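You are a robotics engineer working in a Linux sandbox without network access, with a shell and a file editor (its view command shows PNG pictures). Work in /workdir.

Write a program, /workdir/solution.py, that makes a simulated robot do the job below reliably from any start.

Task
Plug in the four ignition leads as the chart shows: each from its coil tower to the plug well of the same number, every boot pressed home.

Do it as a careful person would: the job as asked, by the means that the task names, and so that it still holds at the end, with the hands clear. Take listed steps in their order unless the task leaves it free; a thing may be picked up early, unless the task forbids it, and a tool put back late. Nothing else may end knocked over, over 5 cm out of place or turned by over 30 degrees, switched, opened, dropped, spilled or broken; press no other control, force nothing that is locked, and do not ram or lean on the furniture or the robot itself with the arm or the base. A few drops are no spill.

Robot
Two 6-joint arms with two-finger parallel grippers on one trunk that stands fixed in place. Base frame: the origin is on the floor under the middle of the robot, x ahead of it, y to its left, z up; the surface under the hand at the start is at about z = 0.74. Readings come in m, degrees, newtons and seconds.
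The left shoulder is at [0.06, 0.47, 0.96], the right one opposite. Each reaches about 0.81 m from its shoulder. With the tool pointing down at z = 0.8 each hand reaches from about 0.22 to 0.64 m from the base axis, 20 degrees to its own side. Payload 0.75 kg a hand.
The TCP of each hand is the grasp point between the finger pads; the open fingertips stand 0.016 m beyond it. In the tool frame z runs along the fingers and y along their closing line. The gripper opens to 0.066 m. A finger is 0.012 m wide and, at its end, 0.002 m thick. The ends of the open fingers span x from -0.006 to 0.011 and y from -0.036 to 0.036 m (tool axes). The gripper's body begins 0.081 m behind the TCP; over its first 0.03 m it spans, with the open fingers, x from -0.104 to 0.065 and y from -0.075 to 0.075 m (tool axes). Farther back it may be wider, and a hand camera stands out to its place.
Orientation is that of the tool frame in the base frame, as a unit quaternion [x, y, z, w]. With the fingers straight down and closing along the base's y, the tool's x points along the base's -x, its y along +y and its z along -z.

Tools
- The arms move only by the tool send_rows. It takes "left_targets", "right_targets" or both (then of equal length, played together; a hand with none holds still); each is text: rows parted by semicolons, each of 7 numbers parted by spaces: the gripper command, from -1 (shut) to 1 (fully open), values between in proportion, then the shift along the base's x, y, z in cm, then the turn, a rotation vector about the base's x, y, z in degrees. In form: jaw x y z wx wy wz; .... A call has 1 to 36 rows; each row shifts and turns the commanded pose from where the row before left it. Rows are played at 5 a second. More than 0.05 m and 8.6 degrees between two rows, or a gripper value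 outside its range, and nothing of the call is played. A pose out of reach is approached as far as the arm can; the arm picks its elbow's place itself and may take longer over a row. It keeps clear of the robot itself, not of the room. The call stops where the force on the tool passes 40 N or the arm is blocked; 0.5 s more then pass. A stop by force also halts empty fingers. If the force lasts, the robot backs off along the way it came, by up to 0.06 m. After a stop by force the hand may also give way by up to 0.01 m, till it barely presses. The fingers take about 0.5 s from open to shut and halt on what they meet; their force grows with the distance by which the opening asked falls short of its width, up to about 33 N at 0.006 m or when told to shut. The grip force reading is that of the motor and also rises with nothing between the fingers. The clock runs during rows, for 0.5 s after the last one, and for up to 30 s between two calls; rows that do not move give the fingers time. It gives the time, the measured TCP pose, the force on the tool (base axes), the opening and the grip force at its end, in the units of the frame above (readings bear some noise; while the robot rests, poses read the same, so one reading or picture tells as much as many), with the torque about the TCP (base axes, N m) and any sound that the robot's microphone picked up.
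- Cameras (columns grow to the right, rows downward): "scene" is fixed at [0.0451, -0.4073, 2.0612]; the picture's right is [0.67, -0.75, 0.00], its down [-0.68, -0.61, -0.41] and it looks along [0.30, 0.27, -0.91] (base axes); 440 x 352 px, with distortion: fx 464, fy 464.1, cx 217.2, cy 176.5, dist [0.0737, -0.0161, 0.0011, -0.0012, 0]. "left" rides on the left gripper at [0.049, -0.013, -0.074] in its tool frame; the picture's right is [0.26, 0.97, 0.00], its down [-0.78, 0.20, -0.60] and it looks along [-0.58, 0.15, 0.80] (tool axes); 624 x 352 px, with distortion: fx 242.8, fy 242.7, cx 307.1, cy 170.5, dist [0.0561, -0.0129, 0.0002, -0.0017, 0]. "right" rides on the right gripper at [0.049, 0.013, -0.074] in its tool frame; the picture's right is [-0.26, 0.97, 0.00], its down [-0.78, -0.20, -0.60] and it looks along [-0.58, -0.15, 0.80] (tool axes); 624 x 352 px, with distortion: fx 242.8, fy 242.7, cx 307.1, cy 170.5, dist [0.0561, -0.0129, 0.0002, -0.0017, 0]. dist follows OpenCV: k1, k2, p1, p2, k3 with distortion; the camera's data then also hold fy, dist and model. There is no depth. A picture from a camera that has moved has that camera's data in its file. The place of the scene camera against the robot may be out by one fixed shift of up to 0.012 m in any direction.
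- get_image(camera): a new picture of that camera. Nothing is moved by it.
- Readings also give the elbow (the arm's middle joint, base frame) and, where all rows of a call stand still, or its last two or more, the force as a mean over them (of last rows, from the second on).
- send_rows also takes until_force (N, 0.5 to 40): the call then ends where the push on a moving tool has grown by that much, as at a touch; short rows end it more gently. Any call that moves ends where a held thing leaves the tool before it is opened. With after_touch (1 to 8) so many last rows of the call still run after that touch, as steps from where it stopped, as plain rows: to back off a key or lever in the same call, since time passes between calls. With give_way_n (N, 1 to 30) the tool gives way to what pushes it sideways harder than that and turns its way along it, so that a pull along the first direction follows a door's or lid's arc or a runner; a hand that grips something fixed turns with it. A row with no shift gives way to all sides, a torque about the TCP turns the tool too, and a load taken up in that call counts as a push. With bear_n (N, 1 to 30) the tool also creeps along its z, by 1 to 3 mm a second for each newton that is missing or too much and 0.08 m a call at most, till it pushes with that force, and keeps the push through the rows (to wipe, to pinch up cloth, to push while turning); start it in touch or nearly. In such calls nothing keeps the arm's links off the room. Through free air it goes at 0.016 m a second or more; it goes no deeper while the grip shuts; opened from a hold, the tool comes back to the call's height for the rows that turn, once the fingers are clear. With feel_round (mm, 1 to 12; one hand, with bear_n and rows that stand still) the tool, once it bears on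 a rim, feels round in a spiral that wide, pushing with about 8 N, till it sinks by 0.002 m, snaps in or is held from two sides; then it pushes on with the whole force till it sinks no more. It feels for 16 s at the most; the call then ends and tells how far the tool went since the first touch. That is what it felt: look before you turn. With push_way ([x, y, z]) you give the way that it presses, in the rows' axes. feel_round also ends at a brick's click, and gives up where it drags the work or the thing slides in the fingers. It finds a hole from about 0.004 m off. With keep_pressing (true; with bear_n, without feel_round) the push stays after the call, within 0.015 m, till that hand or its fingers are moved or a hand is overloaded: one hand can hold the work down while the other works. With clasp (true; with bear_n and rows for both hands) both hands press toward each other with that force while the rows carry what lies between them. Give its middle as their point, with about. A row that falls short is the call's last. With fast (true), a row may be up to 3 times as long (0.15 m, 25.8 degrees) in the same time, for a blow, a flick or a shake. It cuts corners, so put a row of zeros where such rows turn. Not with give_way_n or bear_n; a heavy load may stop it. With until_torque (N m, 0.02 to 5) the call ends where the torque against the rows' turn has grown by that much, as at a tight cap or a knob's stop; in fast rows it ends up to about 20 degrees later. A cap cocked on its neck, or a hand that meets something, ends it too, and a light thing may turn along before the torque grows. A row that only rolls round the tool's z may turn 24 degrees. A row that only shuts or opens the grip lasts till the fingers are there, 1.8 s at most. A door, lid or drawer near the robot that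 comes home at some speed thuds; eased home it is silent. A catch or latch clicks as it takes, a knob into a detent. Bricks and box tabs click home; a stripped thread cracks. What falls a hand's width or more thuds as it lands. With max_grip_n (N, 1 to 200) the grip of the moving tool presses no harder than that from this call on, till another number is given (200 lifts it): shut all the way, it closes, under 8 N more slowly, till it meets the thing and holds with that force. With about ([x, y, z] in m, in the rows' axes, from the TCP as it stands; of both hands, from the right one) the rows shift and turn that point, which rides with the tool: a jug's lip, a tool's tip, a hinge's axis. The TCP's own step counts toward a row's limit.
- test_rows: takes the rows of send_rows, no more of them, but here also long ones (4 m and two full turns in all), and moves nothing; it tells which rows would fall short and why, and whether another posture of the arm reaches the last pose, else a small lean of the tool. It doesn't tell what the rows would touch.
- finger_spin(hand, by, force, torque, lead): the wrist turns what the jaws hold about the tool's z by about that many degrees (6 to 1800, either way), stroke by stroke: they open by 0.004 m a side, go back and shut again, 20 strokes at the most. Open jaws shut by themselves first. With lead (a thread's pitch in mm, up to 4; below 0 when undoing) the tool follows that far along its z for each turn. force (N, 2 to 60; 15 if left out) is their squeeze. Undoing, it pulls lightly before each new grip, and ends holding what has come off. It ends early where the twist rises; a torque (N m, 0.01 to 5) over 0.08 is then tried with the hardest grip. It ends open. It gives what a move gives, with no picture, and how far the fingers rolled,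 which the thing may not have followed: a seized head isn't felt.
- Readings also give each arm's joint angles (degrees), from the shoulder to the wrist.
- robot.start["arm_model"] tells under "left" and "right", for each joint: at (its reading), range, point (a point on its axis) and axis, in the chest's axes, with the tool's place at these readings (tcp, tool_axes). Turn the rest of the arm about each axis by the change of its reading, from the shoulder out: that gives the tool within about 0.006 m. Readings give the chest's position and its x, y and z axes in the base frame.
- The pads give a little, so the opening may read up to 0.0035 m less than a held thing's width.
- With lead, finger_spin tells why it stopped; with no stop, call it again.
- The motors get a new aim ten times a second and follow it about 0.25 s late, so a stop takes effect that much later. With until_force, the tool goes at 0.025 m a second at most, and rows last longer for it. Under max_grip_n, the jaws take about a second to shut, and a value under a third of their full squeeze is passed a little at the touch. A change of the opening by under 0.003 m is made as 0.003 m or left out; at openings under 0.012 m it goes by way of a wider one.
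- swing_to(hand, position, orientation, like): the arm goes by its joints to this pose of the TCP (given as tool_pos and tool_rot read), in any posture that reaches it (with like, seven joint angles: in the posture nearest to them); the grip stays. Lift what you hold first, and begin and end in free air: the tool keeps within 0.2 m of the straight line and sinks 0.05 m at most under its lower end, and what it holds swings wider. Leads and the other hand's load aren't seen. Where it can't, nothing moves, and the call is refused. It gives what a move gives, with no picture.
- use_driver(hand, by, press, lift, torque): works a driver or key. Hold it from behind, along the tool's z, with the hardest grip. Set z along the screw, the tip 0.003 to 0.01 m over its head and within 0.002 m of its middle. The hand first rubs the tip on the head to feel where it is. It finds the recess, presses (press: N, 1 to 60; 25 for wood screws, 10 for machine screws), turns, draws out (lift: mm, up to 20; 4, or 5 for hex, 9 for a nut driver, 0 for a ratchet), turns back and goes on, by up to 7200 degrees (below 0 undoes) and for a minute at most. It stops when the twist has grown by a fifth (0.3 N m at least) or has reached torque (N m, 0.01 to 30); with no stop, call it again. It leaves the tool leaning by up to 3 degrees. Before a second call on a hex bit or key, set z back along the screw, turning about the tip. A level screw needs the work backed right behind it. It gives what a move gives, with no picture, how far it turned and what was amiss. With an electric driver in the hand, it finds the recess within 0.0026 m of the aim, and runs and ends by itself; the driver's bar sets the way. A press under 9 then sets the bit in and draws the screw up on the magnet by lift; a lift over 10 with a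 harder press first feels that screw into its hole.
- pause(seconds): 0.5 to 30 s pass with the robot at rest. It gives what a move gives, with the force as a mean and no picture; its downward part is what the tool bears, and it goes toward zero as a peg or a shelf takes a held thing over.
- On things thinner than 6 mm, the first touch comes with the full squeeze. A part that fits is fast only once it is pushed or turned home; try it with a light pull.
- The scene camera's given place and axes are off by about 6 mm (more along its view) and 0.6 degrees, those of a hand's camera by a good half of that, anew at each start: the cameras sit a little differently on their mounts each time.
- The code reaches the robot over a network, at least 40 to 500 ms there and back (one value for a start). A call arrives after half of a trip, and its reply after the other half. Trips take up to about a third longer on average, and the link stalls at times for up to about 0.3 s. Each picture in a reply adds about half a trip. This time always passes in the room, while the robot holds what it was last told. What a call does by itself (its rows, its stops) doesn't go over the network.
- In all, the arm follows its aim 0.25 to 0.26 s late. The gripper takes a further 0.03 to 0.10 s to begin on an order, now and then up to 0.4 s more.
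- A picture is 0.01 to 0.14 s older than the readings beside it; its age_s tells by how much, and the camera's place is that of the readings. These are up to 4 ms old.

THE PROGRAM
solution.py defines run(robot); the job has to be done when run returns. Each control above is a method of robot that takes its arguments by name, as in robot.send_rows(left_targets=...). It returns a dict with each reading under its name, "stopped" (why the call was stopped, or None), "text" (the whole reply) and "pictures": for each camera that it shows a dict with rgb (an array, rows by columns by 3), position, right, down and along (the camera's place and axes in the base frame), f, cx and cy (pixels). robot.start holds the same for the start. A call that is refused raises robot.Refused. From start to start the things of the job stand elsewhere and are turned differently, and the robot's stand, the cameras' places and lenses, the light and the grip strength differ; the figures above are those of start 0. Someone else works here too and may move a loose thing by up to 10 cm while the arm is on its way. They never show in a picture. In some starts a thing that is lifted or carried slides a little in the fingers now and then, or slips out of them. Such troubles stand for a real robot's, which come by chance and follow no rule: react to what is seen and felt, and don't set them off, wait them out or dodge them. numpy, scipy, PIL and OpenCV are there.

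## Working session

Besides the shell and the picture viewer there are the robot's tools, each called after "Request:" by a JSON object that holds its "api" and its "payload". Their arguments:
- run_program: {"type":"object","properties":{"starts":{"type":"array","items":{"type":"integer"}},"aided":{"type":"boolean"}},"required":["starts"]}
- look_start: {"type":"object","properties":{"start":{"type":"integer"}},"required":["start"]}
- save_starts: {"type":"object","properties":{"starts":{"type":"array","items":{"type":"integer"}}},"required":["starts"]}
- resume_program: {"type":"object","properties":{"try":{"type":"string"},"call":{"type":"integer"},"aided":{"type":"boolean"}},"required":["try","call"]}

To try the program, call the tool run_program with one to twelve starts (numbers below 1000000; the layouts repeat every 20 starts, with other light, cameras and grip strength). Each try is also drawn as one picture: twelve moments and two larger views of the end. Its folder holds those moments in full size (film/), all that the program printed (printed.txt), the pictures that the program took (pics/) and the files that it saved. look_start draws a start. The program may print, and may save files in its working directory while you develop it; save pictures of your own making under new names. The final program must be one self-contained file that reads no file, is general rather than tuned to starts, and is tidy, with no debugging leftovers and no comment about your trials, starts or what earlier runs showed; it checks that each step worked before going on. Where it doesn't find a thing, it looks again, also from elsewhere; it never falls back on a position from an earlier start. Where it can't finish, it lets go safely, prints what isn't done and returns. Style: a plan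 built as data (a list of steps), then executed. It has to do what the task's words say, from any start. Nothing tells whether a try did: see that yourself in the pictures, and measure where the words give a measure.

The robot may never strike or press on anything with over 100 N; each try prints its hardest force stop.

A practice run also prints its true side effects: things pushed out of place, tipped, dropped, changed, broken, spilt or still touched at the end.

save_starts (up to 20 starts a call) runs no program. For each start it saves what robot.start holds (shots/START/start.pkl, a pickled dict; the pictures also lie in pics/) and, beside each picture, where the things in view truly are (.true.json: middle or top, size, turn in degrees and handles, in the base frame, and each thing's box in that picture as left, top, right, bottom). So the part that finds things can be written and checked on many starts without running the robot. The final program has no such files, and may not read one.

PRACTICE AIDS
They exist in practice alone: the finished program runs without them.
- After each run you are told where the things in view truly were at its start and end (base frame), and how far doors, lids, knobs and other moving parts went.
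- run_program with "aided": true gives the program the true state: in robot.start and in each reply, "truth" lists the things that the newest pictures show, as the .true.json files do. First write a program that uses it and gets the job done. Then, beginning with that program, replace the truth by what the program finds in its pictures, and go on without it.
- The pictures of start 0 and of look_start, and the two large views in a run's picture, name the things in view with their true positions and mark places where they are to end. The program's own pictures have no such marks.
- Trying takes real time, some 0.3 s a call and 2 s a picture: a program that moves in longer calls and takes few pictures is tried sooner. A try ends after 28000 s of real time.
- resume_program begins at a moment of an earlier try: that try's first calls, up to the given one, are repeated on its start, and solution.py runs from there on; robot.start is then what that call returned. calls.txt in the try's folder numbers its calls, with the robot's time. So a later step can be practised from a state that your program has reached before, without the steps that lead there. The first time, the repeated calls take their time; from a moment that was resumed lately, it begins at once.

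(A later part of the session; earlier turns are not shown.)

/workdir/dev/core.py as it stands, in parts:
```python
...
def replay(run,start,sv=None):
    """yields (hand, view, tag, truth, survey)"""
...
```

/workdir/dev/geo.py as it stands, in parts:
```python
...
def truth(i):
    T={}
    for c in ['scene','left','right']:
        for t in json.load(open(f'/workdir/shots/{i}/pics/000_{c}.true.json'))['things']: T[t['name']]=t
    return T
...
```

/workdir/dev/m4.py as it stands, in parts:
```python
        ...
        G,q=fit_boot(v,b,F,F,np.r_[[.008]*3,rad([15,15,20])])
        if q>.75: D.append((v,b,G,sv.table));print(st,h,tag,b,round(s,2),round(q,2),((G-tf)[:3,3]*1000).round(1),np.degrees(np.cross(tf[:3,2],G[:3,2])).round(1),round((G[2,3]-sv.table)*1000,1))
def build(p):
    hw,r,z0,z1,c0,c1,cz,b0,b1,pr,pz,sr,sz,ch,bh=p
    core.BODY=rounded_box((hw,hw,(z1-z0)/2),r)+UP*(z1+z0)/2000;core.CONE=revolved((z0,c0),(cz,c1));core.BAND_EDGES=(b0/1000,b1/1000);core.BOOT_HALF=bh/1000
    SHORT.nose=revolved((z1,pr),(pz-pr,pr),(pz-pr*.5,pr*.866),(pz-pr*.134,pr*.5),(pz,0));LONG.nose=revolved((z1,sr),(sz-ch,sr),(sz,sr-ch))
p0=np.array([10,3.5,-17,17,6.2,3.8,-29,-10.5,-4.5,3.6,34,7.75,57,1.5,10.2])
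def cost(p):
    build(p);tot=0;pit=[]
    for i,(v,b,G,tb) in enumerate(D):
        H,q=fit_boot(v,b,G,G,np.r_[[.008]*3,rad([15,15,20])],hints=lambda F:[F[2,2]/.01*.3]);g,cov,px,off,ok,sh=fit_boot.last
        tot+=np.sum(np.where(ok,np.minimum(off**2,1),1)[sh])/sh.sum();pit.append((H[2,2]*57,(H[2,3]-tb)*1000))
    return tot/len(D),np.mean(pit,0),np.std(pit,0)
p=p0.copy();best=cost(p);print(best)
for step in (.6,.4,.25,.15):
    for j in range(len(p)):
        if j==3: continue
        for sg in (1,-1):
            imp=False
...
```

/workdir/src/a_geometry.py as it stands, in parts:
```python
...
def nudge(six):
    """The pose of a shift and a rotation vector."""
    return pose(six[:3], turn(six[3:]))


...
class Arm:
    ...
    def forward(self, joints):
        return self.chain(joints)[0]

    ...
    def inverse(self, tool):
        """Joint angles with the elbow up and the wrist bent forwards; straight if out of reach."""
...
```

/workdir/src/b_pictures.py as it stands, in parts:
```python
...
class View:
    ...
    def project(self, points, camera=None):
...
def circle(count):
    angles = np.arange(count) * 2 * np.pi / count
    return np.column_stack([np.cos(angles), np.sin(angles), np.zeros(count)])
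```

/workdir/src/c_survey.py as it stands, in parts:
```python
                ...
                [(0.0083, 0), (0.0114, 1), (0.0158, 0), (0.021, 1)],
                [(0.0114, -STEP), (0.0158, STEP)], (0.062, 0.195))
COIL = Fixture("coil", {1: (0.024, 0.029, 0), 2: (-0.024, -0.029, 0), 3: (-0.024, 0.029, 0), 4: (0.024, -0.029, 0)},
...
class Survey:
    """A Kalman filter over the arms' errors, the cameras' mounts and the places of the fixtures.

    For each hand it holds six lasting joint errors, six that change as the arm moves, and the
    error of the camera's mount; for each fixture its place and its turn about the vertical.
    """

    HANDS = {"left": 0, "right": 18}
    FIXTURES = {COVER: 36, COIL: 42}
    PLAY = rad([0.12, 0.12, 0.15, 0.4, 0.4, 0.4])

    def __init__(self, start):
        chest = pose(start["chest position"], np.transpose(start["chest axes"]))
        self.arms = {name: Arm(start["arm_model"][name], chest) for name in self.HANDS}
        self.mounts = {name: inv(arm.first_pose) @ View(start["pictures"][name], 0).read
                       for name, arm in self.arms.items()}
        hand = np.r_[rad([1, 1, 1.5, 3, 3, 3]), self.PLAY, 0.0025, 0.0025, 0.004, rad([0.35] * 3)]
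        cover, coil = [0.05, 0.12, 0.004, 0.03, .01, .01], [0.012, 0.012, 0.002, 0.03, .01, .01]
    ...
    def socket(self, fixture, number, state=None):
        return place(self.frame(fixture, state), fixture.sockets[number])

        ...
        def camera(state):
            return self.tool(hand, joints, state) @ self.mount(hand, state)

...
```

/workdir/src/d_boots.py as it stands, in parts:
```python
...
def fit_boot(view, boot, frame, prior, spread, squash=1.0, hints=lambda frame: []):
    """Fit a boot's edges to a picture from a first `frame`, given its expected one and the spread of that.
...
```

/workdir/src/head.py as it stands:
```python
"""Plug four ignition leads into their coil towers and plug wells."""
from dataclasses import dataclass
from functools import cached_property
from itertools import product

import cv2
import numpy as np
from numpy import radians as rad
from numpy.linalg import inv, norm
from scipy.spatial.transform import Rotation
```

```bash
cd /workdir/dev; cat > m5.py <<'E'
from core import *
from scipy.optimize import least_squares
# compare camera poses from vision with alternative error models, using truth of boots as anchor
for st in (0,1):
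  TT=truth(st);obs={'left':[],'right':[]}
  for h,v,tag,T,sv in replay(10,st):
    q=sv.arms[h].inverse(v.read@inv(sv.mounts[h]))
    if len(v.rings)>=2: obs[h].append((q,v.camera.copy(),[sv.socket(*k) for k in v.rings],v.rings,v,[v.project(sv.socket(*k)+circle(4)*k[0].edges[-1][0]) for k in v.rings]))
  for mode in ('none','shift','shift+f','shift+f+len'):
    def res(x):
        s=sv.state.copy();s[36:48]=x[:12];r=[(x[[4,5,10,11]])/.01,[(x[0]-.56)/.05,x[1]/.1,(x[2]-.8)/.01,x[3]/.03]]
        for k,h in enumerate(obs):
            p=x[12+k*17:][:17];o=sv.HANDS[h];A=sv.arms[h]
            r+=[p[:6]/.05,p[6:9]/(.01 if 'shift' in mode else 1e-5),(p[9:15]-sv.state[o+12:o+18])/[.0004,.0004,.0005,.004,.004,.004],[p[15]/(.02 if '+f' in mode else 1e-5),p[16]/(.02 if 'len' in mode else 1e-5)]]
            for q,C,_,rings,v,px in obs[h]:
                T=A.forward(q+p[:6]);T[:3,3]+=p[6:9]+(T[:3,3]-A.shoulder)*p[16];cam=T@sv.mounts[h]@nudge(p[9:15])
                for key,u in zip(rings,px):
                    w=v.project(sv.socket(*key,s)+circle(4)*key[0].edges[-1][0],cam);w=(w-v.centre)*(1+p[15])+v.centre;r.append((w-u).ravel()/2)
        return np.concatenate(r)
    x=np.r_[sv.state[36:48],np.concatenate([np.r_[sv.state[o:o+6],0,0,0,sv.state[o+12:o+18],0,0] for o in(0,18)])]
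    r=least_squares(res,x,x_scale=.01);x=r.x
    print(st,mode,round(r.cost,1),len(r.fun),x[:12].round(4),[(np.degrees(x[o:o+6]).round(1).tolist(),(x[o+6:o+9]*1000).round(1).tolist(),x[o+15:o+17].round(4).tolist()) for o in(12,29)])
E
time python m5.py
```

```text
0 none 3.1 354 [ 0.5751  0.0082  0.8016  0.0085 -0.      0.0004  0.5799 -0.2973  0.8041  0.0112 -0.0001  0.0015] [([-0.2, 0.1, -0.0, -1.2, -1.8, -0.7], [0.0, 0.0, -0.0], [0.0, -0.0]), ([-0.7, 0.7, -0.9, 3.4, -3.6, 1.4], [-0.0, -0.0, -0.0], [0.0, -0.0])]
0 shift 3.0 354 [ 0.5749  0.0076  0.8008  0.0066 -0.      0.0004  0.5788 -0.2985  0.8042  0.01    0.0001  0.0016] [([-0.0, 0.1, -0.0, -1.2, -1.8, -0.7], [0.8, 0.5, -0.8], [0.0, -0.0]), ([-0.7, 0.7, -0.9, 3.4, -3.6, 1.4], [-1.4, -0.6, -0.0], [0.0, -0.0])]
0 shift+f 3.0 354 [ 0.575   0.0076  0.8008  0.0067  0.      0.0003  0.5788 -0.2984  0.8041  0.0101  0.0001  0.0015] [([-0.0, 0.1, -0.0, -1.2, -1.8, -0.7], [0.8, 0.5, -0.8], [0.0003, -0.0]), ([-0.7, 0.7, -0.9, 3.4, -3.7, 1.4], [-1.4, -0.6, 0.0], [0.0014, -0.0])]
0 shift+f+len 2.9 354 [ 0.5737  0.0078  0.8011  0.0064  0.     -0.0009  0.5772 -0.298   0.8052  0.0112 -0.0009 -0.0005] [([-0.0, 0.0, -0.0, -1.1, -1.8, -0.7], [0.7, 0.1, -1.0], [0.0008, -0.002]), ([-0.7, 0.6, -0.9, 3.4, -3.7, 1.4], [-1.3, -0.2, -0.1], [0.0031, -0.0037])]
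1 none 4.9 482 [ 0.5597 -0.0011  0.8    -0.0036  0.     -0.0002  0.5593 -0.3079  0.8032 -0.0038  0.0005  0.0009] [([-0.1, 0.1, 0.2, 1.1, 0.6, 0.4], [-0.0, 0.0, -0.0], [0.0, 0.0]), ([0.5, -0.1, 0.7, -2.6, 0.9, 1.4], [0.0, -0.0, 0.0], [-0.0, -0.0])]
1 shift 4.8 482 [ 0.5596 -0.0009  0.7999 -0.0032 -0.     -0.      0.5593 -0.3078  0.8032 -0.003   0.0001  0.0008] [([-0.1, 0.0, 0.2, 1.1, 0.6, 0.4], [-0.2, 0.2, -0.5], [0.0, 0.0]), ([0.5, 0.0, 0.7, -2.6, 0.9, 1.4], [0.3, -0.2, 0.6], [-0.0, -0.0])]
1 shift+f 4.8 482 [ 0.5595 -0.0008  0.8    -0.0033 -0.     -0.0001  0.5594 -0.3078  0.8032 -0.0029  0.0004  0.001 ] [([-0.1, 0.0, 0.2, 1.1, 0.6, 0.4], [-0.2, 0.3, -0.4], [0.0001, 0.0]), ([0.5, -0.0, 0.7, -2.6, 0.9, 1.4], [0.2, -0.3, 0.3], [-0.0009, -0.0])]
1 shift+f+len 4.7 482 [ 0.5588 -0.0014  0.8004 -0.0038  0.     -0.0002  0.5584 -0.3078  0.8036 -0.0026 -0.0009 -0.001 ] [([-0.1, 0.0, 0.2, 1.1, 0.6, 0.4], [-0.7, -0.0, -0.0], [0.0001, -0.0]), ([0.5, -0.1, 0.7, -2.6, 0.9, 1.4], [0.8, 0.0, -0.4], [0.0001, -0.0032])]
real	0m14.416s
user	0m16.716s
sys	0m0.240s
```

```bash
cd /workdir; sed -i 's/PLAY = rad(\[0.12, 0.12, 0.15, 0.4, 0.4, 0.4\])/PLAY = rad([0.05, 0.07, 0.08, 0.2, 0.2, 0.2])/; s/\[(0.0114, -STEP), (0.0158, STEP)\]/[(0.01145, -STEP), (0.01586, STEP)]/' src/c_survey.py; cd dev; python - <<'E'
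s=open('m4.py').read()
s=s.replace(";print(st,h,tag,b,round(s,2),round(q,2),((G-tf)[:3,3]*1000).round(1),np.degrees(np.cross(tf[:3,2],G[:3,2])).round(1),round((G[2,3]-sv.table)*1000,1))","")
s=s.replace("hints=lambda F:[F[2,2]/.01*.3]","hints=lambda F:np.repeat([F[2,2]/.03,(F[2,3]-tb-.0102)/.002],100)")
s=s.replace("p0=np.array([10,3.5,-17,17,6.2,3.8,-29,-10.5,-4.5,3.6,34,7.75,57,1.5,10.2])","p0=np.array([10.0, 3.3, -17.2, 17.0, 6.65, 4.05, -27.4, -10.2, -4.65, 3.6, 34.35, 7.6, 56.5, 2., 10.2])")
s=s.replace("        if j==3: continue\n","").replace("(.6,.4,.25,.15)","(.4,.25,.15,.1,.1)").replace("3e-4","1e-4")
s+='''
build(p)
for v,b,G,tb in D:
    H,q=fit_boot(v,b,G,G,np.r_[[.008]*3,rad([15,15,20])]);print(b.kind.name,round(H[2,2]*57,1),round((H[2,3]-tb)*1000,1),end='; ')
'''
open('m4.py','w').write(s)
E
time python m4.py
```

```text
(np.float64(0.25093325480764583), array([ 0.0947, 10.4877]), array([0.1034, 0.135 ]))
[10.0, 2.9, -17.2, 17.4, 6.65, 4.05, -27.8, -10.2, -4.65, 3.6, 35.55, 7.6, 57.3, 2.0, 10.2] (np.float64(0.17781116984761158), array([ 0.0023, 10.188 ]), array([0.0484, 0.102 ]))
[10.0, 2.9, -17.45, 17.4, 6.65, 4.05, -27.55, -10.2, -4.65, 3.6, 35.55, 7.6, 57.05, 2.0, 10.2] (np.float64(0.1735510753014918), array([-0.0065, 10.2061]), array([0.0555, 0.0868]))
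[10.0, 2.9, -17.45, 17.4, 6.65, 4.05, -27.55, -10.05, -4.65, 3.75, 35.4, 7.75, 57.2, 2.0, 10.35] (np.float64(0.16953975203301092), array([ 0.011 , 10.2097]), array([0.0403, 0.0828]))
[10.1, 3.2, -17.45, 17.5, 6.65, 4.05, -27.55, -10.05, -4.65, 3.75, 35.5, 7.75, 57.2, 2.0, 10.35] (np.float64(0.1608297176800789), array([-0.0008, 10.19  ]), array([0.041, 0.091]))
[10.1, 3.2, -17.35, 17.5, 6.65, 4.05, -27.55, -10.05, -4.65, 3.75, 35.5, 7.75, 57.4, 2.0, 10.35] (np.float64(0.1600623791562757), array([-0.0084, 10.1935]), array([0.0376, 0.0922]))
long -0.9 10.4; long 0.2 8.4; long 0.1 10.5; long -0.3 10.5; long 0.6 10.0; long 0.3 9.5; short -0.6 12.1; short -0.1 10.5; short 0.1 11.7; short 0.1 11.2; short -0.2 10.4; short -0.3 9.8; short 1.4 9.3; short -0.1 11.6; short 0.5 9.2; short 0.9 8.8; short -0.2 10.1; short 0.3 12.0; short 0.5 11.0; short -0.1 10.7; long -0.2 11.3; long -0.3 10.4; short -0.1 11.0; short -0.3 9.7; short 0.1 11.2; short -0.4 9.6; short 0.2 11.2; short -0.7 10.4; short -0.1 9.8; short 0.2 10.7; short 0.0 9.4; 
real	1m17.597s
user	1m17.408s
sys	0m0.541s
```

```bash
cd /workdir && ls . src dev runs && cat build.sh src/head.py src/a_geometry.py src/b_pictures.py
```

```text
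.:
build.sh
dev
pics
runs
shots
solution.py
src
start0
tmp

dev:
ba.py
core.py
e1.py
e2.py
e3.py
e4.py
e4h.py
e5.py
geo.py
kin.py
kin0.py
lib0.py
m1.py
m2.py
m3.py
m4.py
m5.py
rec.py
t1.py
t2.py
t3.py
x1.py
x2.py

runs:
002_start1
003_start0
004_start0
005_start0
006_start0
007_start0
008_start0
009_start0
010_start0
010_start1
011_start0
011_start2

src:
a_geometry.py
b_pictures.py
c_survey.py
d_boots.py
e_motion.py
head.py
#!/bin/bash
# build.sh [extra files...]  -> solution.py
cd /workdir
cat src/head.py src/[a-z]_*.py "$@" > solution.py
python -c "import ast;ast.parse(open('solution.py').read())" && wc -l solution.py
"""Plug four ignition leads into their coil towers and plug wells."""
from dataclasses import dataclass
from functools import cached_property
from itertools import product

import cv2
import numpy as np
from numpy import radians as rad
from numpy.linalg import inv, norm
from scipy.spatial.transform import Rotation

# ---------------------------------------------------------------- geometry

UP = np.array([0.0, 0.0, 1.0])
TOOL_DOWN = np.diag([-1.0, 1.0, -1.0])


def unit(v):
    return v / np.maximum(np.linalg.norm(v, axis=-1, keepdims=True), 1e-12)


def wrap(angle):
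    return (angle + np.pi) % (2 * np.pi) - np.pi


def turn(rotvec):
    return cv2.Rodrigues(np.asarray(rotvec, float))[0]


def rotvec(matrix):
    return Rotation.from_matrix(matrix).as_rotvec()


def level(heading):
    return np.array([np.cos(heading), np.sin(heading), 0.0])


def pose(position=(0, 0, 0), axes=np.eye(3)):
    result = np.eye(4)
    result[:3, :3], result[:3, 3] = axes, position
    return result


def nudge(six):
    """The pose of a shift and a rotation vector."""
    return pose(six[:3], turn(six[3:]))


def place(frame, points):
    return np.asarray(points) @ frame[:3, :3].T + frame[:3, 3]


def shifted(frame, by):
    return pose(frame[:3, 3] + by, frame[:3, :3])


def tool_axes(heading, lean, bank=0.0):
    """Fingers leaning from straight down towards a heading, closing across it."""
    return Rotation.from_euler("ZXY", [heading, bank, -lean]).as_matrix() @ TOOL_DOWN


def tool_angles(frame):
    heading, bank, lean = Rotation.from_matrix(frame[:3, :3] @ TOOL_DOWN).as_euler("ZXY")
    return np.array([heading, -lean, bank])


def tool_pose(where, heading, lean, point=(0, 0, 0)):
    """The tool pose that brings a point of the tool to a place."""
    axes = tool_axes(heading, lean)
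    return pose(np.asarray(where) - axes @ point, axes)


def slopes(function, at, step=1e-5):
    """The value of a function and its Jacobian."""
    value = function(at)
    return value, np.stack([(function(at + step * e) - value) / step for e in np.eye(len(at))], -1)


class Arm:
    """Kinematics of one arm: waist, shoulder, elbow and a three-joint wrist."""

    JOINTS = [0, 1, 3, 4, 5, 6]

    def __init__(self, model, chest):
        self.limits = np.radians(model["range"])[self.JOINTS]
        self.points = place(chest, model["point"])[self.JOINTS]
        self.axes = unit(np.array(model["axis"])[self.JOINTS] @ chest[:3, :3].T)
        axes = Rotation.from_matrix(np.transpose(model["tool_axes"])).as_matrix()
        self.tool = self.first_pose = chest @ pose(model["tcp"], axes)
        self.tool, self.points, self.axes = self.chain(-np.radians(model["at"])[self.JOINTS])
        self.shoulder, elbow, wrist = self.points[[1, 2, 4]]
        self.upper, self.fore = np.linalg.norm([elbow - self.shoulder, wrist - elbow], axis=1)
        self.wrist_in_tool = place(inv(self.tool), wrist)
        self.zero = self.arm_angles(elbow - self.shoulder, wrist - elbow)

    @staticmethod
    def arm_angles(upper, fore):
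        rise = np.arctan2(upper[2], upper[0])
        return np.array([0.0, -rise, rise - np.arctan2(fore[2], fore[0])])

    def chain(self, joints):
        """The tool pose, and a point on and the direction of each joint's axis."""
        moved, points, axes = np.eye(4), [], []
        for point, axis, angle in zip(self.points, self.axes, joints):
            points.append(place(moved, point))
            axes.append(moved[:3, :3] @ axis)
            rotation = turn(axis * angle)
            moved = moved @ pose(point - rotation @ point, rotation)
        return moved @ self.tool, np.array(points), np.array(axes)

    def forward(self, joints):
        return self.chain(joints)[0]

    def jacobian(self, joints):
        tool, points, axes = self.chain(joints)
        return np.hstack([np.cross(axes, tool[:3, 3] - points), axes]).T

    def bearing(self, position):
        return np.arctan2(*(position - self.shoulder)[1::-1])

    def inverse(self, tool):
        """Joint angles with the elbow up and the wrist bent forwards; straight if out of reach."""
        wrist = place(tool, self.wrist_in_tool)
        span = wrist - self.shoulder
        length = np.linalg.norm(span)
        a, b = self.upper, self.fore
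        bend = np.arccos(np.clip((length**2 - a * a - b * b) / (2 * a * b), -1, 1))
        rise = np.arcsin(span[2] / length) + np.arctan2(b * np.sin(bend), a + b * np.cos(bend))
        first = np.array([self.bearing(wrist) * self.axes[0, 2], -rise, bend]) - self.zero
        straight, _, axes = self.chain(np.r_[first, 0, 0, 0])
        basis = np.column_stack([axes[3], axes[4], np.cross(axes[3], axes[4])])
        rest = basis.T @ tool[:3, :3] @ straight[:3, :3].T @ basis
        last = Rotation.from_matrix(rest).as_euler("XYX")
        return np.r_[first, last * [1, 1, np.sign(axes[3] @ axes[5])]]

    def ease(self, tool):
        """How far (radians) a pose is from a joint limit, a straight elbow or a straight wrist."""
        joints = self.inverse(tool)
        margins = np.minimum(joints - self.limits[:, 0], self.limits[:, 1] - joints)
        return min(margins[[0, 1, 3, 4, 5]].min(), joints[2] - rad(16), joints[4] - rad(10))


# ---------------------------------------------------------------- pictures

# The outer edge, the end and the inner edge of a shut finger, and its knuckle, in the tool frame.
FINGER_EDGES = np.array([[[14.4, 15.2, -14.3], [8.7, 3.6, 13.4]], [[4.5, 0, 16.3], [0, 0, 16.3]],
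                         [[-2.2, 0.2, 14.1], [-9.3, 2.2, -5.6]]]) / 1000
FINGER_PARTS = [np.array([[18.5, 23.7, -34.4], [8.2, 2.5, 15.9], [6, 0, 16.3], [-1.4, 0, 16.3], [-23, 6, -44],
                          [-5, 35, -60]]) / 1000,
                np.array([[18, 20, -32], [23, 30, -41], [26, 34, -50], [23, 34, -62], [15, 8, -62]]) / 1000]
STEP = np.array([-1, -1, -1, 0, 1, 1, 1]) / 3
RIDGE = np.array([-1, -0.5, 0, 1, 1, 1, 0, -0.5, -1]) / 3


def ramp(values, zero, one):
    return np.clip((values - zero) / (one - zero), 0, 1)


class View:
    """A picture of a hand's camera; `camera` is the best guess of where it was taken from."""

    def __init__(self, picture, opening):
        self.rgb = picture["rgb"].astype(np.float32)
        self.grey = np.log(self.rgb.mean(2) + 12)
        self.focal = np.array([picture["f"], picture.get("fy", picture["f"])])
        self.centre = np.array([picture["cx"], picture["cy"]])
        self.distortion = np.array(picture.get("dist", np.zeros(5)), float)
        self.read = pose(picture["position"], np.column_stack([picture[k] for k in ("right", "down", "along")]))
        self.camera, self.opening = self.read, opening
        self.free = np.ones(self.grey.shape, np.float32)

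    @cached_property
    def colours(self):
        """For each colour, how much each pixel is of it, from 0 to 1."""
        red, green, blue = np.moveaxis(np.log(cv2.GaussianBlur(self.rgb, None, 0.6) + 8), 2, 0)
        a, b = red - green, blue - green
        return {
            "red": ramp(a + b, 0.35, 0.6) * ramp(a, 0.45, 0.7),
            "yellow": ramp(-b, 0.55, 0.8) * ramp(a, -0.25, -0.1) * ramp(a, 0.55, 0.4),
            "green": ramp(-a, 0.2, 0.45) * ramp(-b, 0.0, 0.2),
            "blue": ramp(b, 0.2, 0.42) * ramp(-a, 0.1, 0.3),
            "stem": ramp(a + b, 0.08, 0.22) * ramp(a, 0.2, 0.35) * ramp(a, 1.05, 0.85),
            "brass": ramp(-b, 0.42, 0.65) * ramp(a, -0.1, 0.05),
            "dark": ramp(self.rgb.max(2), 125, 85) * ramp(np.hypot(a, b), 0.55, 0.3),
        }

    @cached_property
    def features(self):
        """Pictures that get brighter from a boot's body, stem or pin to what lies behind."""
        red, green, blue = np.moveaxis(self.rgb, 2, 0)
        return {"value": self.rgb.max(2) / 150, "stem": (2 * green - red - blue) / 80,
                "brass": np.log((blue + 12) / (green + 12)) * 0.7}

    def hide_fingers(self, tool):
        for side in (1, -1):
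            for part in FINGER_PARTS:
                corners = self.project(place(tool, (part + [0, self.opening / 2, 0]) * [1, side, 1]))
                cv2.fillConvexPoly(self.free, cv2.convexHull(corners.astype(np.int32)), 0)
        self.free = cv2.erode(self.free, np.ones((5, 5)))

    def project(self, points, camera=None):
        local = place(inv(self.camera if camera is None else camera), points)
        flat = local[..., :2] / np.maximum(local[..., 2:], 1e-3)
        k1, k2, p1, p2, k3 = self.distortion
        x, y = np.moveaxis(np.clip(flat, -20, 20), -1, 0)
        r2 = np.minimum(x * x + y * y, 3)
        gain = 1 + r2 * (k1 + r2 * (k2 + r2 * k3)) + 2 * (p1 * y + p2 * x)
        return np.stack([x * gain + p2 * r2, y * gain + p1 * r2], -1) * self.focal + self.centre

    def rays(self, pixels):
        flat = (np.reshape(pixels, (-1, 1, 2)) - self.centre) / self.focal
        flat = cv2.undistortPoints(flat, np.eye(3), self.distortion)[:, 0]
        return unit(np.column_stack([flat, np.ones(len(flat))])) @ self.camera[:3, :3].T

    def on_level(self, rays, height):
        origin = self.camera[:3, 3]
        return origin + rays * ((height - origin[2]) / np.minimum(rays[:, 2], -0.05))[:, None]

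    @staticmethod
    def sample(image, pixels, border=cv2.BORDER_REPLICATE):
        grid = np.reshape(pixels, (-1, pixels.shape[-2], 2)).astype(np.float32)
        values = cv2.remap(image, grid, None, cv2.INTER_LINEAR, borderMode=border)
        return values.reshape(pixels.shape[:-1] + image.shape[2:])

    def shows(self, pixels):
        return self.sample(self.free, pixels, cv2.BORDER_CONSTANT) > 0.99

    def profiles(self, image, pixels, normals, reach):
        """The image along each normal, in steps of half a pixel."""
        steps = np.arange(-2 * reach, 2 * reach + 1) / 2
        return self.sample(image, pixels[:, None] + steps[:, None] * normals[:, None])


def best_match(profiles, kernel):
    """Where (pixels from the middle) and how strongly each profile matches a kernel."""
    response = np.lib.stride_tricks.sliding_window_view(profiles, len(kernel), 1) @ kernel
    offsets = (np.arange(response.shape[1]) - response.shape[1] // 2) / 2
    inner = response[:, 1:-1]
    peaks = (inner >= response[:, :-2]) & (inner >= response[:, 2:])
    nearness = 1 - 0.5 * (offsets[1:-1] / offsets[-1]) ** 2
    best, rows = (inner * peaks * nearness).argmax(1), np.arange(len(inner))
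    before, top, after = (response[rows, best + k] for k in range(3))
    between = np.clip((before - after) / np.minimum(before - 2 * top + after, -1e-9) / 4, -0.25, 0.25)
    return offsets[best + 1] + between, top * peaks[rows, best]


def adjust(misses, guess, prior, information, rounds=3):
    """Robust least squares of misses (in standard deviations) under a Gaussian prior."""
    for _ in range(rounds):
        miss, jacobian = slopes(misses, guess)
        weighted = jacobian.T / (1 + (miss / 2) ** 2)
        total = information + weighted @ jacobian
        guess = guess - np.linalg.solve(total, weighted @ miss + information @ (guess - prior))
    return guess, inv(total)


def circle(count):
    angles = np.arange(count) * 2 * np.pi / count
    return np.column_stack([np.cos(angles), np.sin(angles), np.zeros(count)])
```

```bash
cd /workdir && cat src/c_survey.py src/d_boots.py
```

```text
# ---------------------------------------------------------------- sockets and calibration


@dataclass(eq=False)
class Fixture:
    """A block with four numbered sockets, each of which shows as a ring on its top."""

    name: str
    sockets: dict  # number: place on the top
    shades: list  # (radius, brightness up to that radius) of a socket from above
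    edges: list  # (radius, kernel of the brightness outwards)
    half_size: tuple


COVER = Fixture("cover", {n: (0, (2.5 - n) * 0.088, 0) for n in (1, 2, 3, 4)},
                [(0.0083, 0), (0.0114, 1), (0.0158, 0), (0.021, 1)],
                [(0.01145, -STEP), (0.01586, STEP)], (0.062, 0.195))
COIL = Fixture("coil", {1: (0.024, 0.029, 0), 2: (-0.024, -0.029, 0), 3: (-0.024, 0.029, 0), 4: (0.024, -0.029, 0)},
               [(0.0041, 0), (0.0055, 1), (0.008, 0.1)], [(0.0048, RIDGE)], (0.058, 0.05))
COVER_HEIGHT = 0.06


class Survey:
    """A Kalman filter over the arms' errors, the cameras' mounts and the places of the fixtures.

    For each hand it holds six lasting joint errors, six that change as the arm moves, and the
    error of the camera's mount; for each fixture its place and its turn about the vertical.
    """

    HANDS = {"left": 0, "right": 18}
    FIXTURES = {COVER: 36, COIL: 42}
    PLAY = rad([0.05, 0.07, 0.08, 0.2, 0.2, 0.2])

    def __init__(self, start):
        chest = pose(start["chest position"], np.transpose(start["chest axes"]))
        self.arms = {name: Arm(start["arm_model"][name], chest) for name in self.HANDS}
        self.mounts = {name: inv(arm.first_pose) @ View(start["pictures"][name], 0).read
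                       for name, arm in self.arms.items()}
        hand = np.r_[rad([1, 1, 1.5, 3, 3, 3]), self.PLAY, 0.0025, 0.0025, 0.004, rad([0.35] * 3)]
        cover, coil = [0.05, 0.12, 0.004, 0.03, .01, .01], [0.012, 0.012, 0.002, 0.03, .01, .01]
        spread = np.diag(np.r_[hand, hand, cover, coil])
        spread[42:45, 36:39] = spread[36:39, 36:39]
        self.covariance = spread @ spread.T
        self.state = np.r_[np.zeros(36), 0.55, 0.08, 0.8, 0, 0, 0, 0.55, -0.225, 0.805, 0, 0, 0]
        self.last_joints = {name: np.zeros(6) for name in self.HANDS}
        self.finger_fits = {name: 0 for name in self.HANDS}
        self.found, self.filled = set(), set()

    def joint_errors(self, hand, state=None):
        return (self.state if state is None else state)[self.HANDS[hand]:][:12].reshape(2, 6).sum(0)

    def tool(self, hand, joints, state=None):
        return self.arms[hand].forward(joints + self.joint_errors(hand, state))

    def mount(self, hand, state=None):
        return self.mounts[hand] @ nudge((self.state if state is None else state)[self.HANDS[hand] + 12:][:6])

    def frame(self, fixture, state=None):
        x, y, z, yaw, sx, sy = (self.state if state is None else state)[self.FIXTURES[fixture]:][:6]
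        return pose([x, y, z], turn(UP * yaw) @ np.diag([1 + sx, 1 + sy, 1]))

    def socket(self, fixture, number, state=None):
        return place(self.frame(fixture, state), fixture.sockets[number])

    @property
    def table(self):
        return self.frame(COVER)[2, 3] - COVER_HEIGHT

    def register(self, hand, view):
        """Learn from the empty sockets in a picture and set its camera. Gives the sockets seen."""
        joints = self.arms[hand].inverse(view.read @ inv(self.mounts[hand]))
        self.forget_play(hand, joints)

        def camera(state):
            return self.tool(hand, joints, state) @ self.mount(hand, state)

        if view.opening > 0.03 and self.finger_fits[hand] < 3:
            self.fit_fingers(hand, view)
        view.camera = camera(self.state)
        view.hide_fingers(self.tool(hand, joints))
        rings = self.trusted(hand, self.match_rings(view, camera))
        while rings:
            state, covariance, sharp = self.fit_rings(view, camera, rings)
            if len(sharp) == len(rings):
                self.state, self.covariance = state, covariance
                self.found |= {hand} | {fixture for fixture, _ in rings}
                break
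            rings = self.trusted(hand, sharp)
        view.camera = camera(self.state)
        return list(rings)

    def trusted(self, hand, rings):
        """A fixture is first known by all its rings, and a hand's errors by three."""
        whole = {f for f in self.FIXTURES if all((f, n) in rings for n in f.sockets)}
        rings = {key: pixel for key, pixel in rings.items() if key[0] in whole | self.found}
        return rings if hand in self.found or len(rings) >= 3 else {}

    def fit_fingers(self, hand, view):
        """Learn where the camera sits from the outline of the open fingers."""
        lines = [(np.linspace(*edge[::side], 8) + [0, view.opening / 2, 0]) * [1, side, 1]
                 for side in (1, -1) for edge in FINGER_EDGES]
        guess, information = self.state, inv(self.covariance)
        for reach, noise in ((18, 4), (12, 2.5), (6, 1.5), (4, 1.5)):
            pixels = view.project(lines, self.mount(hand, guess))
            normals = np.repeat(unit(pixels[:, -1] - pixels[:, 0])[:, ::-1] * [-1, 1], 8, 0)
            pixels = pixels.reshape(-1, 2)
            offsets, strengths = best_match(view.profiles(view.grey, pixels, normals, reach), STEP)

            def misses(state):
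                moved = view.project(np.vstack(lines), self.mount(hand, state)) - pixels
                return ((moved * normals).sum(1) - offsets) * (strengths > 0.15) / noise

            guess, covariance = adjust(misses, guess, self.state, information, 2)
        if np.mean((strengths > 0.15) & (abs(offsets) < 1)) > 0.7:
            self.state, self.covariance = guess, covariance
            self.finger_fits[hand] += 1

    def forget_play(self, hand, joints):
        keep, at = np.ones(len(self.state)), self.HANDS[hand] + 6 + np.arange(6)
        keep[at] = 0.95 * np.exp(-norm(joints - self.last_joints[hand]) / rad(25))
        self.state = self.state * keep
        self.covariance = self.covariance * np.outer(keep, keep)
        self.covariance[at, at] += self.PLAY**2 * (1 - keep[at] ** 2)
        self.last_joints[hand] = joints

    def match_rings(self, view, camera):
        """The pixels of the rings that best fit the pattern of the sockets, if only one set does."""
        keys = [(f, n) for f in self.FIXTURES for n in f.sockets
                if (f, n) not in self.filled and norm(self.socket(f, n) - view.camera[:3, 3]) < 90 * f.edges[-1][0]]
        if not keys:
            return {}
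        heights = np.array([self.socket(*key)[2] for key in keys])

        def seeming_places(state):
            points = place(view.camera @ inv(camera(state)), [self.socket(*key, state) for key in keys])
            return view.on_level(unit(points - view.camera[:3, 3]), heights)[:, :2].ravel()

        expected, jacobian = slopes(seeming_places, self.state)
        spread = jacobian @ self.covariance @ jacobian.T + 0.002**2 * np.eye(len(expected))
        reaches = np.minimum(3.5 * np.sqrt(np.diag(spread)), 0.3).reshape(-1, 2)
        candidates = [ring_candidates(view, key[0], self.socket(*key), reach) for key, reach in zip(keys, reaches)]
        sets = [grow_set((k, c), candidates, expected, spread) for k in range(len(keys)) for c in range(len(candidates[k]))]
        if not sets:
            return {}
        score, chosen = max(sets, key=lambda item: item[0])
        rival = max([s for s, other in sets if not set(other) & set(chosen)], default=0)
        if score < rival + 0.4:
            return {}
        return {keys[k]: view.project(np.r_[candidates[k][c][:2], heights[k]]) for k, c in chosen}

    def fit_rings(self, view, camera, rings):
        """The state and covariance that fit the rings' edges, and the rings whose edges agree."""
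        information = inv(self.covariance)

        def project(state, offsets):
            points = np.array([self.socket(*key, state) for key in rings])
            return view.project(points[offsets[0]] + offsets[1], camera(state))

        centres = np.arange(len(rings)), 0
        seen = np.array(list(rings.values()))
        guess = self.state
        for noise in (30, 5, 1):
            guess, _ = adjust(lambda s: (project(s, centres) - seen).ravel() / noise, guess, self.state, information, 2)
        spokes = circle(24)
        edges = [(k, radius, kernel) for k, (fixture, _) in enumerate(rings) for radius, kernel in fixture.edges]
        rims = np.repeat([k for k, _, _ in edges], len(spokes)), np.vstack([spokes * radius for _, radius, _ in edges])
        for _ in range(2):
            pixels = project(guess, rims)
            loops = pixels.reshape(len(edges), -1, 2)
            normals = unit(np.roll(loops, -1, 1) - np.roll(loops, 1, 1))[..., ::-1] * [-1, 1]
            found = [best_match(view.profiles(view.grey, loop, normal, 4), kernel)
                     for loop, normal, (_, _, kernel) in zip(loops, normals, edges)]
            offsets, strengths = np.hstack(found)
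            normals, weights = normals.reshape(-1, 2), (strengths > 0.04) * view.shows(pixels) / 0.6

            def misses(state):
                return (((project(state, rims) - pixels) * normals).sum(1) - offsets) * weights

            guess, covariance = adjust(misses, guess, self.state, information, 2)
        agreed = np.bincount(rims[0], abs(misses(guess)) + 9 * (weights == 0) < 1.5) / np.bincount(rims[0])
        self.agreed = agreed
        return guess, covariance, {key: rings[key] for key, share in zip(rings, agreed) if share > 0.45}


def ring_candidates(view, fixture, centre, reach):
    """(x, y, likeness) of the places near `centre` that look like one of the fixture's sockets."""
    size = fixture.shades[-1][0]
    pitch, half = size / 16, 16
    radii = np.hypot(*np.mgrid[-half:half + 1, -half:half + 1]) * pitch
    template = np.select([radii < radius for radius, _ in fixture.shades], [s for _, s in fixture.shades], fixture.shades[-1][1])
    template = cv2.GaussianBlur(template.astype(np.float32), None, 1.0)
    nx, ny = (np.minimum(reach / pitch, 250) + half + 2).astype(int)
    grid = centre + np.moveaxis(np.mgrid[-nx:nx + 1, -ny:ny + 1, 0:1], 0, -1)[:, :, 0] * pitch
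    pixels = view.project(grid)
    shown = view.shows(pixels)
    likeness = cv2.matchTemplate(view.sample(view.grey, pixels), template, cv2.TM_CCOEFF_NORMED)
    likeness[cv2.blur(shown.astype(np.float32), (2 * half, 2 * half))[half:-half, half:-half] < 0.8] = 0
    peaks = np.argwhere((likeness > 0.3) & (likeness == cv2.dilate(likeness, np.ones((half, half), np.uint8))))
    found = [(*grid[i + half, j + half, :2], likeness[i, j]) for i, j in peaks]
    return sorted(found, key=lambda item: -item[2])[:6]


def grow_set(seed, candidates, expected, spread):
    """Add to one (socket, candidate) pair the best pairs that agree with it. Gives (score, pairs)."""
    chosen, score, options = [], 0.0, [seed]
    while True:
        agreeing = []
        for k, c in options:
            at = slice(2 * k, 2 * k + 2)
            miss = candidates[k][c][:2] - expected[at]
            distance = miss @ np.linalg.solve(spread[at, at], miss)
            if distance < 14:
                agreeing.append((candidates[k][c][2] - 0.015 * distance, k, c, at, miss))
        if not agreeing:
            return score, chosen
        gain, k, c, at, miss = max(agreeing, key=lambda item: item[0])
        pull = spread[:, at] @ inv(spread[at, at])
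        expected, spread = expected + pull @ miss, spread - pull @ spread[at]
        chosen, score = chosen + [(k, c)], score + gain
        options = [(k, c) for k in range(len(candidates)) if k not in dict(chosen) for c in range(len(candidates[k]))]

# ---------------------------------------------------------------- boots
# A boot's frame lies in the middle of its square body, with z towards the end that is plugged in.


def revolved(*profile):
    return np.vstack([circle(16) * radius + UP * z for z, radius in profile]) / 1000


def rounded_box(half_sizes, radius):
    angles = np.linspace(0, np.pi / 2, 4)
    octant = np.array([level(a) * np.cos(b) + UP * np.sin(b) for a in angles for b in angles])
    corner = np.array(half_sizes) - radius + radius * octant
    return np.vstack([corner * signs for signs in product((1, -1), repeat=3)]) / 1000


def dots(towards, across, along):
    return np.array(list(product([towards], across, along))) / 1000


BOOT_HALF = 0.0102
BODY = rounded_box((10, 10, 17), 3.5)
CONE = revolved((-17, 6.2), (-29, 3.8))
BAND_EDGES = (-0.0105, -0.0045)


@dataclass(eq=False)
class Kind:
    """What sets a long boot apart from a short one."""

    name: str
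    fixture: Fixture
    nose: np.ndarray  # points on the part that goes into the socket
    nose_dots: np.ndarray
    nose_colour: str

    @property
    def tip(self):
        return UP * self.nose[:, 2].max()


LONG = Kind("long", COVER, revolved((17, 7.75), (55.5, 7.75), (57, 6.3)), dots(7, (-3, 3), (24, 34, 44, 52)), "stem")
SHORT = Kind("short", COIL, revolved((17, 3.6), (30.4, 3.6), (32.2, 3.1), (33.5, 1.8), (34, 0)),
             dots(3, (-1, 1), (23, 27, 31)), "brass")


@dataclass(eq=False)
class Boot:
    number: int
    colour: str
    kind: Kind
    frame: np.ndarray = None  # where it was last seen

    def __str__(self):
        return f"{self.kind.name} boot {self.number} ({self.colour})"


def likeness(view, boot, centres, axes):
    """How much the picture looks like this boot at each of many places, from 0 to 1."""
    across = unit(np.cross(axes, view.camera[:3, 3] - centres))
    frames = np.stack([np.cross(across, axes), across, axes], 1)

    def share(colour, points, hidden=0.35):
        pixels = view.project(centres[:, None] + points @ frames)
        return np.where(view.shows(pixels), view.sample(view.colours[colour], pixels), hidden).mean(1)

    band = share(boot.colour, dots(9, (-4, 0, 4), (-8.5, -6.5)), 0)
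    body = share("dark", np.vstack([dots(9, (-4.5, 4.5), (-13.5, -1.5, 14.5)), dots(4, [0], (-22, -26))]))
    cable = share(boot.colour, dots(2, [0], (-32, -35)))
    beside = share(boot.colour, dots(0, (-17, 17), [-7.5]), 0)
    nose = share(boot.kind.nose_colour, boot.kind.nose_dots, 0.1)
    beyond = share(boot.kind.nose_colour, dots(0, [0], [5]) + boot.kind.tip, 0)
    return band * body**2 * nose * (0.6 + 0.4 * cable) * (1 - 0.8 * beside) * (1 - 0.2 * beyond)


def frame_along(centre, axis, up=UP):
    across = unit(np.cross(axis, up))
    return pose(centre, np.column_stack([np.cross(across, axis), across, axis]))


def search_boot(view, boot, table, rises=(0,), tilts=(0,)):
    """The likeliest frame of a boot whose colour band is some patch of its colour, and its likeness."""
    mask = (view.colours[boot.colour] * view.free > 0.5).astype(np.uint8)
    _, _, stats, middles = cv2.connectedComponentsWithStats(mask)
    axes = np.array([level(h) * np.cos(t) - UP * np.sin(t) for h in rad(range(0, 360, 6)) for t in rad(tilts)])
    best = None, 0.0
    for area, ray in zip(stats[1:, cv2.CC_STAT_AREA], view.rays(middles)[1:]):
        for rise in rises:
            band = view.on_level(ray[None], table + 0.018 + rise)[0]
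            scale = view.focal[0] / max((band - view.camera[:3, 3]) @ view.camera[:3, 2], 1e-3)
            if 2e-5 < area / scale**2 < 4e-4 and scale > 450:
                centres = band + 0.008 * unit(ray - axes * (axes @ ray)[:, None]) + 0.0075 * axes
                scores = likeness(view, boot, centres, axes) - rise - 0.05 * abs(axes[:, 2])
                if scores.max() > best[1]:
                    best = frame_along(centres[scores.argmax()], axes[scores.argmax()]), scores.max()
    return best


def search_near(view, boot, frame, spread):
    """The likeliest frame of a boot within about `spread` (a shift and a turn) of a given one."""
    draws = np.random.default_rng(0).normal(size=(3, 1500, 6))
    for shrink, draw in zip((1, 0.5, 0.25), draws):
        changes = draw * spread * shrink
        axes = Rotation.from_rotvec(changes[:, 3:]).apply(UP) @ frame[:3, :3].T
        scores = likeness(view, boot, place(frame, changes[:, :3]), axes)
        good = np.argsort(scores - 0.01 * (draw**2).sum(1))[-30:]
        frame = frame @ nudge(changes[good].mean(0))
    return frame, scores[good].mean()


def boot_edges(view, boot, frame, squash):
    """Points of a boot's visible edges, their outward normals in the picture, and what rises across them."""
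    size = np.array([1, squash, 1])
    parts = [(BODY, "value"), (CONE, "value"), (boot.kind.nose, boot.kind.nose_colour)]
    hulls, edges = [], []
    for points, _ in parts:
        pixels = view.project(place(frame, points * size)).astype(np.float32)
        order = cv2.convexHull(pixels, returnPoints=False)[:, 0]
        hulls.append((points[order], pixels[order]))
    for (points, pixels), (_, feature) in zip(hulls, parts):
        sides = np.roll(pixels, -1, 0) - pixels
        lengths = norm(sides, axis=1)
        marks = np.arange(0, lengths.sum() - 0.1, max(2, lengths.sum() / 60))
        side = np.searchsorted(lengths.cumsum(), marks, "right")
        part = 1 - ((lengths.cumsum()[side] - marks) / lengths[side])[:, None]
        spots = pixels[side] + part * sides[side]
        clear = [all(other is pixels or cv2.pointPolygonTest(other, spot.tolist(), True) < -1.5 for _, other in hulls)
                 for spot in spots]
        on_edge = points[side] + part * (np.roll(points, -1, 0) - points)[side]
        edges.append((on_edge[clear], (unit(sides[side])[:, ::-1] * [1, -1])[clear], feature))
    eye = place(inv(frame), view.camera[:3, 3])
    for face in circle(4):
        if unit(eye - face * BOOT_HALF * size) @ face > 0.3:
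            for z, outwards in zip(BAND_EDGES, (1, -1)):
                points = face * BOOT_HALF + np.cross(face, UP) * np.linspace(-0.006, 0.006, 7)[:, None] + UP * z
                pixels = view.project(place(frame, points * size))
                normal = unit(pixels[-1] - pixels[0])[::-1] * [1, -1]
                inwards = view.project(place(frame, points[0] * size + UP * 0.001 * outwards)) - pixels[0]
                edges.append((points, np.tile(normal * np.sign(normal @ inwards), (7, 1)), "value"))
    return [edge for edge in edges if len(edge[0])]


def fit_boot(view, boot, frame, prior, spread, squash=1.0, hints=lambda frame: []):
    """Fit a boot's edges to a picture from a first `frame`, given its expected one and the spread of that.

    `hints` gives further misses of a frame. Gives the frame and the share of edges that were found.
    """
    change = inv(prior) @ frame
    guess, expected = np.r_[change[:3, 3], rotvec(change[:3, :3]), squash], np.r_[np.zeros(6), squash]
    information = np.diag(1 / np.r_[spread, 0.005 if squash > 0.99 else 0.1] ** 2)

    def project(state, points):
        return view.project(place(prior @ nudge(state[:6]), points * [1, state[6], 1]))

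    for reach, noise in ((8, 2.0), (6, 1.2), (4, 0.8), (4, 0.6)):
        edges = boot_edges(view, boot, prior @ nudge(guess[:6]), guess[6])
        found = [best_match(view.profiles(view.features[feature], project(guess, points), normals, reach), STEP)
                 for points, normals, feature in edges]
        offsets, strengths = np.hstack(found)
        points, normals = (np.vstack([edge[k] for edge in edges]) for k in (0, 1))
        pixels = project(guess, points)
        shown = view.shows(pixels)
        weights = np.clip(strengths / 0.1 - 0.5, 0, 1) * shown / noise

        def misses(state):
            across = ((project(state, points) - pixels) * normals).sum(1)
            return np.r_[(across - offsets) * weights, hints(prior @ nudge(state[:6]))]

        guess, covariance = adjust(misses, guess, expected, information, 2)
    agreed = (weights > 0) & (abs(offsets) < 1.2)
    fit_boot.last = guess, covariance, pixels, offsets, agreed, shown
    return prior @ nudge(guess[:6]), agreed.sum() / max(shown.sum(), 40)
```

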